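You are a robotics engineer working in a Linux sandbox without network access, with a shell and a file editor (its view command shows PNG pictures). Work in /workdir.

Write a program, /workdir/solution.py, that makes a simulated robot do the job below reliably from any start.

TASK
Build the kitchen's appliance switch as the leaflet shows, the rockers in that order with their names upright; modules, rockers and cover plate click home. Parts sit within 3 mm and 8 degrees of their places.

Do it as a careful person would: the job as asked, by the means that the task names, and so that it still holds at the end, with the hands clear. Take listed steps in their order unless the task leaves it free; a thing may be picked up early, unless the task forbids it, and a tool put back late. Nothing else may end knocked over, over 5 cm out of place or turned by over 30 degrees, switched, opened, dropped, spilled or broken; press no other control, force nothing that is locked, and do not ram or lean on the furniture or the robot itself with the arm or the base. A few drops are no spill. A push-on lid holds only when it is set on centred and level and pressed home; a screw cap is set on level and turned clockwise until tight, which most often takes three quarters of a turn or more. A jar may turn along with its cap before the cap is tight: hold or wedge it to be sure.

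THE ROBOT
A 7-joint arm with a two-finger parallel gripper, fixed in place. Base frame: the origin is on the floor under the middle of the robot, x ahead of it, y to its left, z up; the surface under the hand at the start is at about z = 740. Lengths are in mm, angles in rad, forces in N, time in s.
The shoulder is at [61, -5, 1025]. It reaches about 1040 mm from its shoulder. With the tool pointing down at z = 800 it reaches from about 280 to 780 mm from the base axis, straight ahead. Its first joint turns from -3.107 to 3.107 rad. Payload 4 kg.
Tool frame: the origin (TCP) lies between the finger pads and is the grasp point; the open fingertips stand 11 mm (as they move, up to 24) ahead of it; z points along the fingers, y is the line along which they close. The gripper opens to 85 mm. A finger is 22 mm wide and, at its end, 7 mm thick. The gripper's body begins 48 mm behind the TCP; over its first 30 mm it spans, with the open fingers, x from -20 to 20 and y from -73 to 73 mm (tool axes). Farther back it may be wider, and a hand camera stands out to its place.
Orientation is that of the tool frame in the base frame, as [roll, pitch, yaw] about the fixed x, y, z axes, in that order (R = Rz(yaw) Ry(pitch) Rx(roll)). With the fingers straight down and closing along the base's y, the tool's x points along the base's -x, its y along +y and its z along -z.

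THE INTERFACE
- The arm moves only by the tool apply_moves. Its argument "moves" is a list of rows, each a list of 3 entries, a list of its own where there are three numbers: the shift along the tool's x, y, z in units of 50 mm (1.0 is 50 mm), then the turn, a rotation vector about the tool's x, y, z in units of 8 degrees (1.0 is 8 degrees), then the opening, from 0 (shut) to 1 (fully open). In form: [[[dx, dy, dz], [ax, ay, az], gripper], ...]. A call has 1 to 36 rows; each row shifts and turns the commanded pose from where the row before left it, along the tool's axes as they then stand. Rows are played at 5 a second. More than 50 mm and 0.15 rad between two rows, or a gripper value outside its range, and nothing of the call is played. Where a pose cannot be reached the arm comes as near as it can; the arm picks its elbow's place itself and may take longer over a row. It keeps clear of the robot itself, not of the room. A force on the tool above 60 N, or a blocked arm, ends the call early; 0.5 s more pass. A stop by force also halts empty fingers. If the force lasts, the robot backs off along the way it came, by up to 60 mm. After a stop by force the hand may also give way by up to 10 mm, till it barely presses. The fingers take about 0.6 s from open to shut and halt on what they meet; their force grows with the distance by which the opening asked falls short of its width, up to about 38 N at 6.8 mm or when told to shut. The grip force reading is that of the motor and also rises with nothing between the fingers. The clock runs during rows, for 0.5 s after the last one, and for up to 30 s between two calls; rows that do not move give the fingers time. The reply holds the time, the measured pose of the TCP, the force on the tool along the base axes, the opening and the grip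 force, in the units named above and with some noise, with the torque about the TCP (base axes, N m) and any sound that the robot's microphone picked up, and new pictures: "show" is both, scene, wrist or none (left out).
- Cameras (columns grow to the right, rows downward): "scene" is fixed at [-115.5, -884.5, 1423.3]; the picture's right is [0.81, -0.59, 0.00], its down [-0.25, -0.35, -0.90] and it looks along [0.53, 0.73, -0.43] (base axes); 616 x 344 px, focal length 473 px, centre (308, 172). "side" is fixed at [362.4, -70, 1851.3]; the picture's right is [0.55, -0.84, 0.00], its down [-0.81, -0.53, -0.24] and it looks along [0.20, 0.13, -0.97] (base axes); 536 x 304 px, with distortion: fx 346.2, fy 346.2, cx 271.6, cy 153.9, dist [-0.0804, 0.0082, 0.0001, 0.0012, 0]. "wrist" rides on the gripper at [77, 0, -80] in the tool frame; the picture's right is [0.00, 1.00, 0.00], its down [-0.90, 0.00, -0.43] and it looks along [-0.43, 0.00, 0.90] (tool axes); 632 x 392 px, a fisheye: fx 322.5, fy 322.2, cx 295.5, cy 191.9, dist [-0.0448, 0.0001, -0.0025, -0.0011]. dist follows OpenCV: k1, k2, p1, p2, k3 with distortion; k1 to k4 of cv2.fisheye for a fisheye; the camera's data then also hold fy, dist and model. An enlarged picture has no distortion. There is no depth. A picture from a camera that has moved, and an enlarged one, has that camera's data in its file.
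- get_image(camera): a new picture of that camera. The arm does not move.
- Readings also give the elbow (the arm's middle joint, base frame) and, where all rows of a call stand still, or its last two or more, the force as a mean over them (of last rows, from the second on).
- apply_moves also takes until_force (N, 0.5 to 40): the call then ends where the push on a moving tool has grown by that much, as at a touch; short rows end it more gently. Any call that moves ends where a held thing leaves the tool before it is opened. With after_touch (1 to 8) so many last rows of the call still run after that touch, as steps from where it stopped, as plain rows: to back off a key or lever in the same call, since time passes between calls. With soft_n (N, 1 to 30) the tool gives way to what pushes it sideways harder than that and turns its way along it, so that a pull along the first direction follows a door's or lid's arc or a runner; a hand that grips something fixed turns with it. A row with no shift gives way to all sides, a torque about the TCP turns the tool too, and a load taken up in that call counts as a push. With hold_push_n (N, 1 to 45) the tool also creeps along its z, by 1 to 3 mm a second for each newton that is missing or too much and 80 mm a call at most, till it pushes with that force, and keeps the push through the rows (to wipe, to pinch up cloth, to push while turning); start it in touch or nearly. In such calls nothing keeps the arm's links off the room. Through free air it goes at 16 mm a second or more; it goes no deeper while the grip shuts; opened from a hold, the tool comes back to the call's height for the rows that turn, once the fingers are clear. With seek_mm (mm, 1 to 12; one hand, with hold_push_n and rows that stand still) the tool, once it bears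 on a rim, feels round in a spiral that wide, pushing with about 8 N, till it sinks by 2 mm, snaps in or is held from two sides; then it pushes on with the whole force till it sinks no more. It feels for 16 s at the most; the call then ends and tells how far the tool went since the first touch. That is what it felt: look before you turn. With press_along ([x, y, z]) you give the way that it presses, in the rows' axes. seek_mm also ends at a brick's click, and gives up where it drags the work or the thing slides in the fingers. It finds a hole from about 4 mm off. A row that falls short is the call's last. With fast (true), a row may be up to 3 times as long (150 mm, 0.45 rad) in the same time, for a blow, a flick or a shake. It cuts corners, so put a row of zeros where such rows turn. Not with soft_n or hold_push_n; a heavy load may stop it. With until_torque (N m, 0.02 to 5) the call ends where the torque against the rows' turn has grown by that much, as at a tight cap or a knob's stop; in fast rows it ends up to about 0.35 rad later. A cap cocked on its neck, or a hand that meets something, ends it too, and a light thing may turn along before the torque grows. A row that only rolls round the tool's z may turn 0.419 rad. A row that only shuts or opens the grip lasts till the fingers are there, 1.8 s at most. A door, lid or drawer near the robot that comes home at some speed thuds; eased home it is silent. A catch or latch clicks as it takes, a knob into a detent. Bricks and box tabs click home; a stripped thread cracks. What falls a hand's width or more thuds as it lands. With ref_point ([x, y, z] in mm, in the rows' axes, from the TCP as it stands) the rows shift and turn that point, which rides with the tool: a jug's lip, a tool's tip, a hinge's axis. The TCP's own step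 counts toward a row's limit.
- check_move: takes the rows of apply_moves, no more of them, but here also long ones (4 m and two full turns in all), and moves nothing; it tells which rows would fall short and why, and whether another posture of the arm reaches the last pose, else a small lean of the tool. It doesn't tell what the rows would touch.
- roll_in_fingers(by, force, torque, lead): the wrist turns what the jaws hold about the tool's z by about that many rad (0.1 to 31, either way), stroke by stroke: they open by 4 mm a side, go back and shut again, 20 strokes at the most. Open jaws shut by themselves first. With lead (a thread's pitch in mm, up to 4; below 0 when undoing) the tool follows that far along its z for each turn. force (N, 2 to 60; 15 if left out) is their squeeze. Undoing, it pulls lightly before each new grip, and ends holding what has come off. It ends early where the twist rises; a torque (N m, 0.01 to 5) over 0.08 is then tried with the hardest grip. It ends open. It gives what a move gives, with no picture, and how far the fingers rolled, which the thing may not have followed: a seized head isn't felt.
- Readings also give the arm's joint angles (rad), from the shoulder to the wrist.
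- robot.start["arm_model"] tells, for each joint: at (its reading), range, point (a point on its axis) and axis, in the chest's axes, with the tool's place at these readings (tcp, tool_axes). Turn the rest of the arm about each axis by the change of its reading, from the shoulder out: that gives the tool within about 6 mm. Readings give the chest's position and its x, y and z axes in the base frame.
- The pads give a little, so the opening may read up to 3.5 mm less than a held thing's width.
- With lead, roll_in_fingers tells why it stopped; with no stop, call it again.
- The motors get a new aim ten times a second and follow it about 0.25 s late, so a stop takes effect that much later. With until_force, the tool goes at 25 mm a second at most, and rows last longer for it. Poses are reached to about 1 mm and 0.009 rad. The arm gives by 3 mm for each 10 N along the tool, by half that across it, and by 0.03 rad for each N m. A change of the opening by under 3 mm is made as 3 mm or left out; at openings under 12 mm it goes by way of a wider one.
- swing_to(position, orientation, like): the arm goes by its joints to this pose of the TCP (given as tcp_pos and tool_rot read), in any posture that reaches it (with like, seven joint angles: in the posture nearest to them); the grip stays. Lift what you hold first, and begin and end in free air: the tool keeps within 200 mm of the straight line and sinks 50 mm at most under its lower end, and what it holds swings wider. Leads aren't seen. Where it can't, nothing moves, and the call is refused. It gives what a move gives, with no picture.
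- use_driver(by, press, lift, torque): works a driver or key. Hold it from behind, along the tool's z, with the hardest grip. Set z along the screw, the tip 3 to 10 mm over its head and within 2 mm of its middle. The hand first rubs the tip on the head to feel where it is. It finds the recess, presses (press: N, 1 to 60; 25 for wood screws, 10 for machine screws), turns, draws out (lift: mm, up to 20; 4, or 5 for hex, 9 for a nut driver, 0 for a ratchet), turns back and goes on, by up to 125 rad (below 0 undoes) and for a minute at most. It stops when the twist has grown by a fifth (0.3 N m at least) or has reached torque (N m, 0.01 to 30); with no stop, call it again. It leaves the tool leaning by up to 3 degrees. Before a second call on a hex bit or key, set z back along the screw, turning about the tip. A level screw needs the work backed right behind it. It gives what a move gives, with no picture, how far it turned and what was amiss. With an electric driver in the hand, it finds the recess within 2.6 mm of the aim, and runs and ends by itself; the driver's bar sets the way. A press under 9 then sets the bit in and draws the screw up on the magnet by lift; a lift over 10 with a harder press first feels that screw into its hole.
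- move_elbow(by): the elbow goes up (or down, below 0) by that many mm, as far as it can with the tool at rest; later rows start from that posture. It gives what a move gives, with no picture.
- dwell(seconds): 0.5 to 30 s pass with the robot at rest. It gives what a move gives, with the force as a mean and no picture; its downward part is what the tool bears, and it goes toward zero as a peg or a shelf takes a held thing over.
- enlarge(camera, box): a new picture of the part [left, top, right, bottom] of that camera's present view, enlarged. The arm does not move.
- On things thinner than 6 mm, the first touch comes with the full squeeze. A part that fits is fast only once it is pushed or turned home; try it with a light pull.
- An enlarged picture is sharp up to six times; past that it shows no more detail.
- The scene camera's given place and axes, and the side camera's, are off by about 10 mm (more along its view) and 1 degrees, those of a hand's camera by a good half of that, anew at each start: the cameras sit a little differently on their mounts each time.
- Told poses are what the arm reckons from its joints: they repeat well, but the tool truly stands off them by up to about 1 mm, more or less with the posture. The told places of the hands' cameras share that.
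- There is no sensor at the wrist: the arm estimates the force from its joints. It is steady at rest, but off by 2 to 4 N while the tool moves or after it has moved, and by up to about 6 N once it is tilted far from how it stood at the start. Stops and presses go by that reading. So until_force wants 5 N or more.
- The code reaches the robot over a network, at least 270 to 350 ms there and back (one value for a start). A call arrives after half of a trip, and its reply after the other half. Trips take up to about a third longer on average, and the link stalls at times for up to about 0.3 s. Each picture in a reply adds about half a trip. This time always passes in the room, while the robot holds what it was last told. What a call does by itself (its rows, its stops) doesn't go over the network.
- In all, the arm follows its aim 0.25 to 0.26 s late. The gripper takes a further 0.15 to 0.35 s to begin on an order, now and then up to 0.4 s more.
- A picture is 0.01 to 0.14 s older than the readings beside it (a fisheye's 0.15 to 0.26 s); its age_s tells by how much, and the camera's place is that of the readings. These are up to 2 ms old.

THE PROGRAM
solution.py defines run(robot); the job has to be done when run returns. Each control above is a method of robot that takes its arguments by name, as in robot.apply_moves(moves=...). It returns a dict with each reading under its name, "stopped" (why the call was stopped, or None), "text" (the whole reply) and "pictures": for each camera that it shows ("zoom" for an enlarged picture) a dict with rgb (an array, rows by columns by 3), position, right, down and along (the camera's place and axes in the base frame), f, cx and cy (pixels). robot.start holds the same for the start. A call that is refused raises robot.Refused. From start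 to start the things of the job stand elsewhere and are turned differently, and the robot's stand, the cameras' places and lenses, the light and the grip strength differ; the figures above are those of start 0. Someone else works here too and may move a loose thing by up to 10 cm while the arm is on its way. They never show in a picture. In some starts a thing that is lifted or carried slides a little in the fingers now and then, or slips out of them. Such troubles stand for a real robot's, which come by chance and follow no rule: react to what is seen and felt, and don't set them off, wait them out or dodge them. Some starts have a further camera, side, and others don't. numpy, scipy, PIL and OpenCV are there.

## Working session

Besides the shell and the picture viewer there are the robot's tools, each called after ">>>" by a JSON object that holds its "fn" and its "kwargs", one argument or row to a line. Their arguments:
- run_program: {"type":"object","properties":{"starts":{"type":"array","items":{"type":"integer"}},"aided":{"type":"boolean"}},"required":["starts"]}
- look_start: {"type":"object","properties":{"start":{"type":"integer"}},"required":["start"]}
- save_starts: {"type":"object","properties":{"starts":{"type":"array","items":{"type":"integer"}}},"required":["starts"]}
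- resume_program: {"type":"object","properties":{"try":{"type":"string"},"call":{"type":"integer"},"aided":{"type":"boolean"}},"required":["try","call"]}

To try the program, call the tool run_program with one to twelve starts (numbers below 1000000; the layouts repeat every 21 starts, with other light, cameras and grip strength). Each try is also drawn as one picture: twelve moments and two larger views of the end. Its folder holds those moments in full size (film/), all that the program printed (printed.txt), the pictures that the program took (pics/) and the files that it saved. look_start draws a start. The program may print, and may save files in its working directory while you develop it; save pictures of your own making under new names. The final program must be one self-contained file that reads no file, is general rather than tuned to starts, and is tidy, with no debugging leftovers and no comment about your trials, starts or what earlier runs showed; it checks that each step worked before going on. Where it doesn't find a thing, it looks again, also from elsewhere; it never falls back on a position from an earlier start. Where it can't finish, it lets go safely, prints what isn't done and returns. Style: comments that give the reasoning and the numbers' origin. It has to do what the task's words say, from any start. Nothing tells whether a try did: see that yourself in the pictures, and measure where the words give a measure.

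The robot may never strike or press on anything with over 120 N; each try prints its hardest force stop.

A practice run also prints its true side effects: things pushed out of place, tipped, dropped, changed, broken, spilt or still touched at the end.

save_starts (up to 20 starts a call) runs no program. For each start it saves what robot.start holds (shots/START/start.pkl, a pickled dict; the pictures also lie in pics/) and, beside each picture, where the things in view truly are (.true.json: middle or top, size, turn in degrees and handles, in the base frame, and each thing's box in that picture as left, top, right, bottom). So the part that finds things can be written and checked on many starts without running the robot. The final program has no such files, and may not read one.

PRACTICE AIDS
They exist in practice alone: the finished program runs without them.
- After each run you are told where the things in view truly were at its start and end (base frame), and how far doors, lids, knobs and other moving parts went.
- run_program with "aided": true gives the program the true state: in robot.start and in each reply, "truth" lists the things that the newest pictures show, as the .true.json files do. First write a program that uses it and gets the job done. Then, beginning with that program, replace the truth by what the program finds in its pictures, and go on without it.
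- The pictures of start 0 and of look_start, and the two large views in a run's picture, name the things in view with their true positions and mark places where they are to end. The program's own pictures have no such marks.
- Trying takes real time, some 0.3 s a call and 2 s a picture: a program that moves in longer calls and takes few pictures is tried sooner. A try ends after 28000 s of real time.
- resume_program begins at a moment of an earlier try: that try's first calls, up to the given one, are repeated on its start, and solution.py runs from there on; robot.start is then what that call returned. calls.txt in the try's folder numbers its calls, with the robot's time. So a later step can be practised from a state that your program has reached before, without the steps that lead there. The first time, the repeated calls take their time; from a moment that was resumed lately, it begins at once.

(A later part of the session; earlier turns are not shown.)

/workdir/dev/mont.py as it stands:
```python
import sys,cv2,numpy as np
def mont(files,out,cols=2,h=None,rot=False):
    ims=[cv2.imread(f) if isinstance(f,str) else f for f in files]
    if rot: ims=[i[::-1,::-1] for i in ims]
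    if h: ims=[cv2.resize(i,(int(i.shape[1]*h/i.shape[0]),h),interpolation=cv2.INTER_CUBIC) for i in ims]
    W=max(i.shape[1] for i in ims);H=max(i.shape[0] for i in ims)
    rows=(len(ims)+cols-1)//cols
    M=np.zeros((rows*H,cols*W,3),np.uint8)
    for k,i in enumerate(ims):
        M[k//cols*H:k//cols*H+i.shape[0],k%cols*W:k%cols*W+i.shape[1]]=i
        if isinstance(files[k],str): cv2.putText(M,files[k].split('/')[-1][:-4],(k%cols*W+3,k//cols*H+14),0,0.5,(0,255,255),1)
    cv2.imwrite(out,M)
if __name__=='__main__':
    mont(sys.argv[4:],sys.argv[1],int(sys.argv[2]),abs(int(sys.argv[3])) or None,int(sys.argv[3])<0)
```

```bash
cd /workdir; cat runs/005_start0/printed.txt | cut -c1-160 | sed -n '61,65p'; P=runs/005_start0/pics; python3 dev/mont.py dev/a.png 4 440 $(ls $P/*zoom.png | tail -n +2); cp $(ls $P/*zoom.png | head -1) dev/b.png
```

```text
press dt 1.4 z 838.6 err [0.7 0.4 8.6] [-0. -4. -5.] None F [-1.1, -0.7, 11.6] gap 0.0 28.4 {}
press dt 1.5 z 838.6 err [ 0.7  0.4 10.6] [-0. -6. -5.] None F [-2.3, -0.7, 14.6] gap 0.0 27.9 {}
press dt 1.4 z 838.5 err [ 0.7  0.4 12.5] [-0. -6. -5.] None F [-3.5, -1.0, 17.6] gap 0.0 27.9 {}
press dt 1.4 z 838.4 err [ 0.8  0.5 14.4] [-0. -6. -5.] None F [-4.4, -1.1, 20.5] gap 0.0 28.2 {}
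press dt 1.5 z 837.6 err [ 0.4  0.5 15.6] [-0. -6. -3.] None F [-5.1, -1.4, 23.4] gap 0.0 27.8 {'heard': 'snap'}
```

View /workdir/dev/a.png

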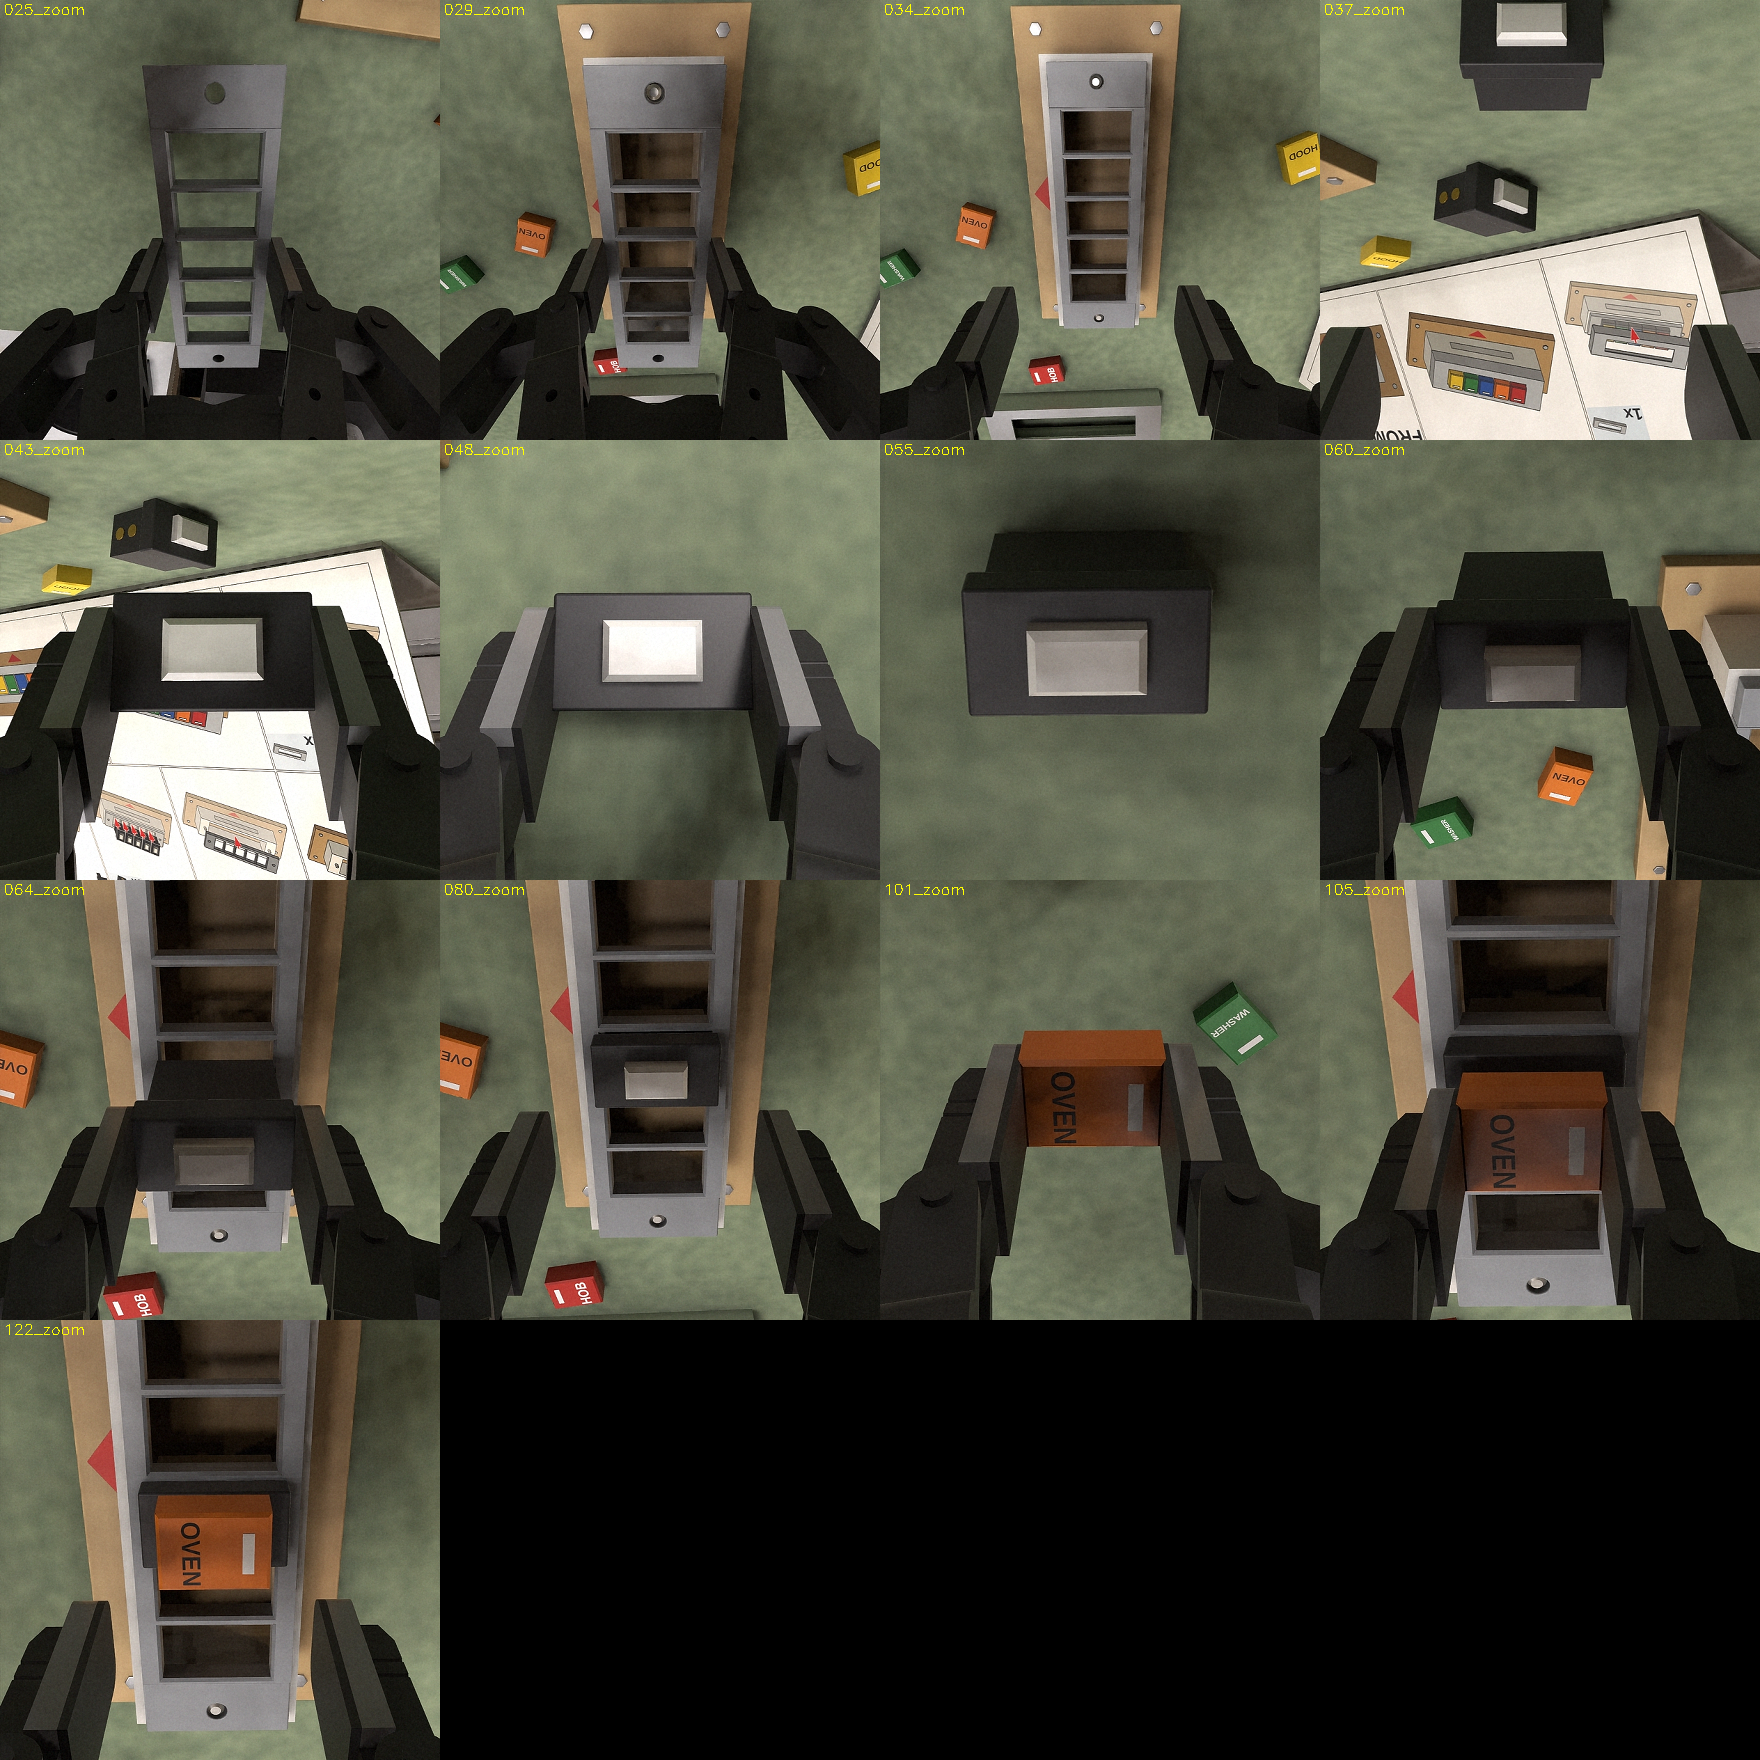

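View /workdir/dev/b.png

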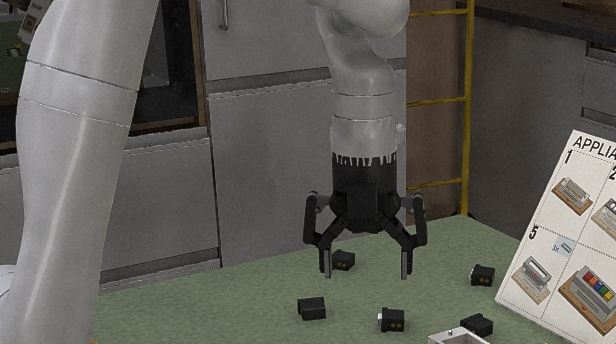

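```bash
cd /workdir
mkdir -p dev/src; cat > dev/src/10_base.py <<'E'
"""Build the five-gang appliance switch that the leaflet shows.

The hand camera finds every part by fitting its known outline to enlarged
pictures. A part that lies on its side, or too far out for a hand that points
straight down, is first set upright on a free spot. Each part is then taken
from above, measured again in the fingers over its seat, set in and pressed
until it snaps. Lengths are in mm, angles in rad, forces in N; a pose is a
4 x 4 matrix in the robot's base frame unless its name says otherwise.
"""
import itertools

import cv2
import numpy as np
from scipy import ndimage
from scipy.optimize import linear_sum_assignment
from scipy.spatial import ConvexHull
from scipy.spatial.transform import Rotation

DEG = np.pi / 180
X, Y, Z = np.eye(3)


class Trouble(Exception):
    """A step did not work; the caller may look again and try otherwise."""


# ---------------------------------------------------------------- geometry

def pose(rotation=np.eye(3), position=(0, 0, 0)):
    matrix = np.eye(4)
    matrix[:3, :3], matrix[:3, 3] = rotation, position
    return matrix


def shift(*position):
    return pose(position=np.ravel(position))


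def turn(vector):
    return pose(Rotation.from_rotvec(vector).as_matrix())


def nudge(step):
    """The pose of a six-vector: a shift, then a rotation vector."""
    return shift(step[:3]) @ turn(step[3:])


def inverse(matrix):
    return pose(matrix[:3, :3].T, -matrix[:3, :3].T @ matrix[:3, 3])


def carry(matrix, points):
    return np.asarray(points) @ matrix[:3, :3].T + matrix[:3, 3]


def difference(a, b):
    """The six-vector that leads from pose a to pose b, in a's axes."""
    step = inverse(a) @ b
    return np.r_[step[:3, 3], Rotation.from_matrix(step[:3, :3]).as_rotvec()]


def length(vectors):
    return np.linalg.norm(vectors, axis=-1)


def unit(vectors):
    return vectors / np.maximum(length(vectors), 1e-9)[..., None]


def wrap(angle):
    return (angle + np.pi) % (2 * np.pi) - np.pi


def heading(vector):
    return np.arctan2(vector[1], vector[0])


def swing(a, b):
    """The shortest rotation vector that takes unit vector a to unit vector b."""
    axis = np.cross(a, b)
    if length(axis) < 1e-9 and a @ b < 0:
        return np.pi * unit(np.cross(a, a[[1, 2, 0]] + [0.1, 0, 0]))
    return unit(axis) * np.arctan2(length(axis), a @ b)


def ring(half_x, half_y, z, x=0.0, y=0.0):
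    """The corners of a level rectangle."""
    return np.array([[x + i * half_x, y + j * half_y, z]
                     for i, j in ((-1, -1), (1, -1), (1, 1), (-1, 1))], float)


def block(x0, x1, y0, y1, z0, z1):
    return np.array(list(itertools.product((x0, x1), (y0, y1), (z0, z1))), float)


class Block:
    """An obstacle: the bounding box of some corners, at a pose."""

    def __init__(self, place, corners):
        low, high = corners.min(0), corners.max(0)
        self.back = inverse(place @ shift((low + high) / 2))
        self.half = (high - low) / 2

    def distance(self, points):
        excess = np.abs(carry(self.back, points)) - self.half
        return length(np.maximum(excess, 0)) + np.minimum(excess.max(-1), 0)


E
cat > dev/src/40_arm.py <<'E'
# ---------------------------------------------------------------- the arm

DOWN = turn(np.pi * X)      # fingers straight down, the camera toward +x
HAND_LENGTH = 310           # from the wrist's centre to the TCP, by the arm's model
# The arm swings its elbow aside when a wrist joint comes within about 0.3 rad
# of its end, and it is slow and soft when stretched, so plans keep inside this.
JOINT_LOW = np.array([-2.7, -1.9, -2.7, 0.22, -2.7, -1.85, -2.7])
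JOINT_HIGH = np.array([2.7, 1.9, 2.7, 2.35, 2.7, 1.85, 2.7])
ROW_MM, ROW_RAD = 45.0, 0.14    # a little under the limits of one row


def hand_spheres(gap):
    """Spheres (x, y, z, radius in tool axes) that cover fingers, body and camera."""
    tip, face = fingertip(gap), gap / 2
    half = [(x, face + 3.75, tip - back, 4.0) for x in (-7, 0, 7) for back in (4, 13, 23, 33)]
    half += [(0, face + 8, tip - 13, 7.5), (0, face + 9, tip - 27, 8.5),
             (0, face + 12, tip - 44, 14), (0, face + 22, tip - 54, 14),
             (0, face / 2 + 40, -58, 15), (0, 58, -78, 20), (0, face / 2 + 8, -50, 20),
             (0, 12, -86, 38), (84, 12, -96, 27)]
    middle = [(0, 0, -125, 45), (0, 0, -165, 48), (55, 0, -128, 28), (48, 0, -160, 30)]
    half = np.array(half, float)
    return np.vstack([half, half * [1, -1, 1, 1], middle])


class Chain:
    """The arm's kinematics, for many postures at once."""

    def __init__(self, start):
        model = start["arm_model"]
        chest = pose(np.array(start["chest axes"]).T, start["chest position"])
        self.zero = np.array(model["at"])
        self.points = carry(chest, model["point"])
        self.axes = unit(np.array(model["axis"]) @ chest[:3, :3].T)
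        self.cross = np.array([np.cross(np.eye(3), axis) for axis in self.axes])
        axes = Rotation.from_matrix(np.array(model["tool_axes"]).T).as_matrix()
        self.tool = chest @ pose(axes, model["tcp"])
        self.hub = self.points[0] * [1, 1, 0]       # on the floor, under the first joint

    def forward(self, joints):
        """The tool's poses, and each joint's point and axis."""
        moved = np.tile(np.eye(4), (len(joints), 1, 1))
        link = moved.copy()
        points, axes = np.empty((2, len(joints), 7, 3))
        for i, (point, cross) in enumerate(zip(self.points, self.cross)):
            points[:, i] = moved[:, :3, :3] @ point + moved[:, :3, 3]
            axes[:, i] = moved[:, :3, :3] @ self.axes[i]
            angle = (joints[:, i] - self.zero[i])[:, None, None]
            link[:, :3, :3] = np.eye(3) + np.sin(angle) * cross + (1 - np.cos(angle)) * (cross @ cross)
            link[:, :3, 3] = point - link[:, :3, :3] @ point
            moved = moved @ link
        return moved @ self.tool, points, axes

    def approach(self, joints, goals, rounds, free=np.ones(7)):
        """Move toward the goals by least joint motion, as the arm itself does.

        Gives the joints, their points, and whether each goal was met inside the limits.
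        """
        for i in range(rounds + 1):
            tools, points, axes = self.forward(joints)
            twist = Rotation.from_matrix(goals[:, :3, :3] @ tools[:, :3, :3].transpose(0, 2, 1))
            error = np.hstack([(goals[:, :3, 3] - tools[:, :3, 3]) / 1000, twist.as_rotvec()])
            if i == rounds:
                break
            lever = np.cross(axes, tools[:, None, :3, 3] - points) / 1000
            columns = np.concatenate([lever, axes], 2) * free[:, None]
            square = columns.transpose(0, 2, 1) @ columns + 2e-5 * np.eye(6)
            step = (columns @ np.linalg.solve(square, error[..., None]))[..., 0]
            joints = joints + step / np.maximum(1, np.abs(step).max(1, keepdims=True) / 0.35)
        return joints, points, (length(error[:, :3]) < 0.002) & (length(error[:, 3:]) < 0.01)

    def solve(self, goals):
        """Postures with the elbow on top for these tool poses, their points, and which exist."""
        wrist = goals[:, :3, 3] - HAND_LENGTH * goals[:, :3, 2] - self.hub
        bearing = np.arctan2(wrist[:, 1], wrist[:, 0])
        joints = np.tile([0, 0.8, 0, 1.2, 0, 1.0, 0], (len(goals), 1))
        joints[:, 0] = bearing
        joints[:, 6] = wrap(self.twists(goals) + heading((goals[:, :3, 3] - self.hub).T) - bearing)
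        joints, points, met = self.approach(joints, goals, 16, np.array([1, 1, 0.3, 1, 1, 1, 1]))
        return joints, points, met & self.allows(joints)

    @staticmethod
    def allows(joints, now=None):
        """Inside the planning limits, or at least no further out than now."""
        low = JOINT_LOW if now is None else np.minimum(JOINT_LOW, now - 0.06)
        high = JOINT_HIGH if now is None else np.maximum(JOINT_HIGH, now + 0.06)
        return ((joints > low) & (joints < high)).all(-1)

    def twists(self, tools):
        return self.to_polar(tools)[:, 5]

    def to_polar(self, tools):
        """Radius, bearing, height, the tool's lean (a level rotation vector) and its twist.

        Lean and twist count from 'straight down, camera outward', where the last
        joint is at zero; a path that is straight in these numbers suits the arm.
        """
        offset = tools[:, :3, 3] - self.hub
        bearing = heading(offset.T)
        local = Rotation.from_rotvec(np.outer(-bearing, Z)).as_matrix() @ tools[:, :3, :3]
        axis = np.cross(-Z, local[:, :, 2])
        lean = unit(axis) * np.arctan2(length(axis), -local[:, 2, 2])[:, None]
        upright = Rotation.from_rotvec(-lean).as_matrix() @ local
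        return np.c_[length(offset[:, :2]), bearing, offset[:, 2], lean[:, :2], heading(upright[:, :, 0].T)]

    def from_polar(self, polar):
        radius, bearing, height, lean_x, lean_y, twist = np.atleast_2d(polar).T
        rotation = (Rotation.from_rotvec(np.outer(bearing, Z))
                    * Rotation.from_rotvec(np.c_[lean_x, lean_y, 0 * twist])
                    * Rotation.from_rotvec(np.outer(twist, Z)))
        tools = np.tile(np.eye(4), (len(radius), 1, 1))
        tools[:, :3, :3] = rotation.as_matrix() @ DOWN[:3, :3]
        tools[:, :3, 3] = self.hub + np.c_[radius * np.cos(bearing), radius * np.sin(bearing), height]
        return tools

    @staticmethod
    def spheres(points):
        """Centres of spheres along upper arm, forearm and wrist."""
        spans = [(1, 3, np.linspace(0.3, 1, 8)), (3, 5, np.linspace(0.15, 1, 7)), (5, 6, np.array([0.3, 0.6]))]
        return np.concatenate([points[:, None, a] + (points[:, b] - points[:, a])[:, None] * share[:, None]
                               for a, b, share in spans], 1)


def line(a, b, step_mm=ROW_MM):
    """Poses on the straight way from a to b, one for each row."""
    step = difference(a, b)
    count = int(np.ceil(max(length(step[:3]) / step_mm, length(step[3:]) / ROW_RAD, 1e-6)))
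    return [a @ nudge(step * (i + 1) / count) for i in range(count)]


E
cat > dev/sweep_exp.py <<'E'
import pickle
def fingertip(gap): return 24.4-57.15+np.sqrt(57.15**2-(gap/2-5.6)**2)
def run(robot):
    ch=Chain(robot.start);log=[robot.start];last=robot.start
    def tool(r): return pose(Rotation.from_euler('xyz',r['tool_rot']).as_matrix(),r['tcp_pos'])
    aim=tool(last)
    def play(path,**k):
        nonlocal aim,last
        rows=[]
        for p in path:
            d=difference(aim,p);aim=p;rows.append([list(d[:3]/50),list(d[3:]/(8*DEG)),1.0])
        rows+=[[[0,0,0],[0,0,0],1.0]]*1
        while rows:
            last=robot.apply_moves(moves=rows[:36],**(k if len(rows)<=36 else {}));rows=rows[36:]
        print(last['time_s'],np.round(difference(aim,tool(last)),3),last['joint angles'],last['stopped'])
        log.append(last)
    def polar(*pts):
        a=ch.to_polar(aim[None])[0];q7=last['joint angles'][6];a[5]=q7+wrap(a[5]-q7);out=[]
        for b in pts:
            b=np.array(b,float);f=ch.from_polar(a+np.linspace(0,1,41)[:,None]*(b-a))
            ds=np.array([difference(u,v) for u,v in zip(f,f[1:])]);n=int(np.ceil(40*max(length(ds[:,:3]).max()/ROW_MM,length(ds[:,3:]).max()/ROW_RAD)))
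            out+=list(ch.from_polar(a+(np.arange(n)[:,None]+1)/n*(b-a)));a=b
        return out
    a=ch.to_polar(aim[None])[0];q7=last['joint angles'][6];a[5]=q7+wrap(a[5]-q7);print(a,q7)
    s=np.sign(a[1]);up=a.copy();up[2]=max(a[2],1080)
    for i,b in enumerate((s*0.8,0,-s*0.8)):
        play(polar(*([up] if i==0 else []),[520,b,1150,0,-34*DEG,0]),show='wrist')
        if i==1:
            c=robot.start['pictures']['scene'];d=np.array(last['tcp_pos'])+[-30,0,90]-c['position'];u=c['f']*d@c['right']/(d@c['along'])+c['cx'];v=c['f']*d@c['down']/(d@c['along'])+c['cy']
            if v>30:log.append(robot.enlarge(camera='scene',box=[int(max(u-80,0)),int(max(v-50,0)),int(min(u+80,615)),int(v+50)]))
    pickle.dump(log,open('log.pkl','wb'))
E
cat dev/src/10_base.py dev/src/40_arm.py dev/sweep_exp.py > solution.py
```

```text
(no output)
```

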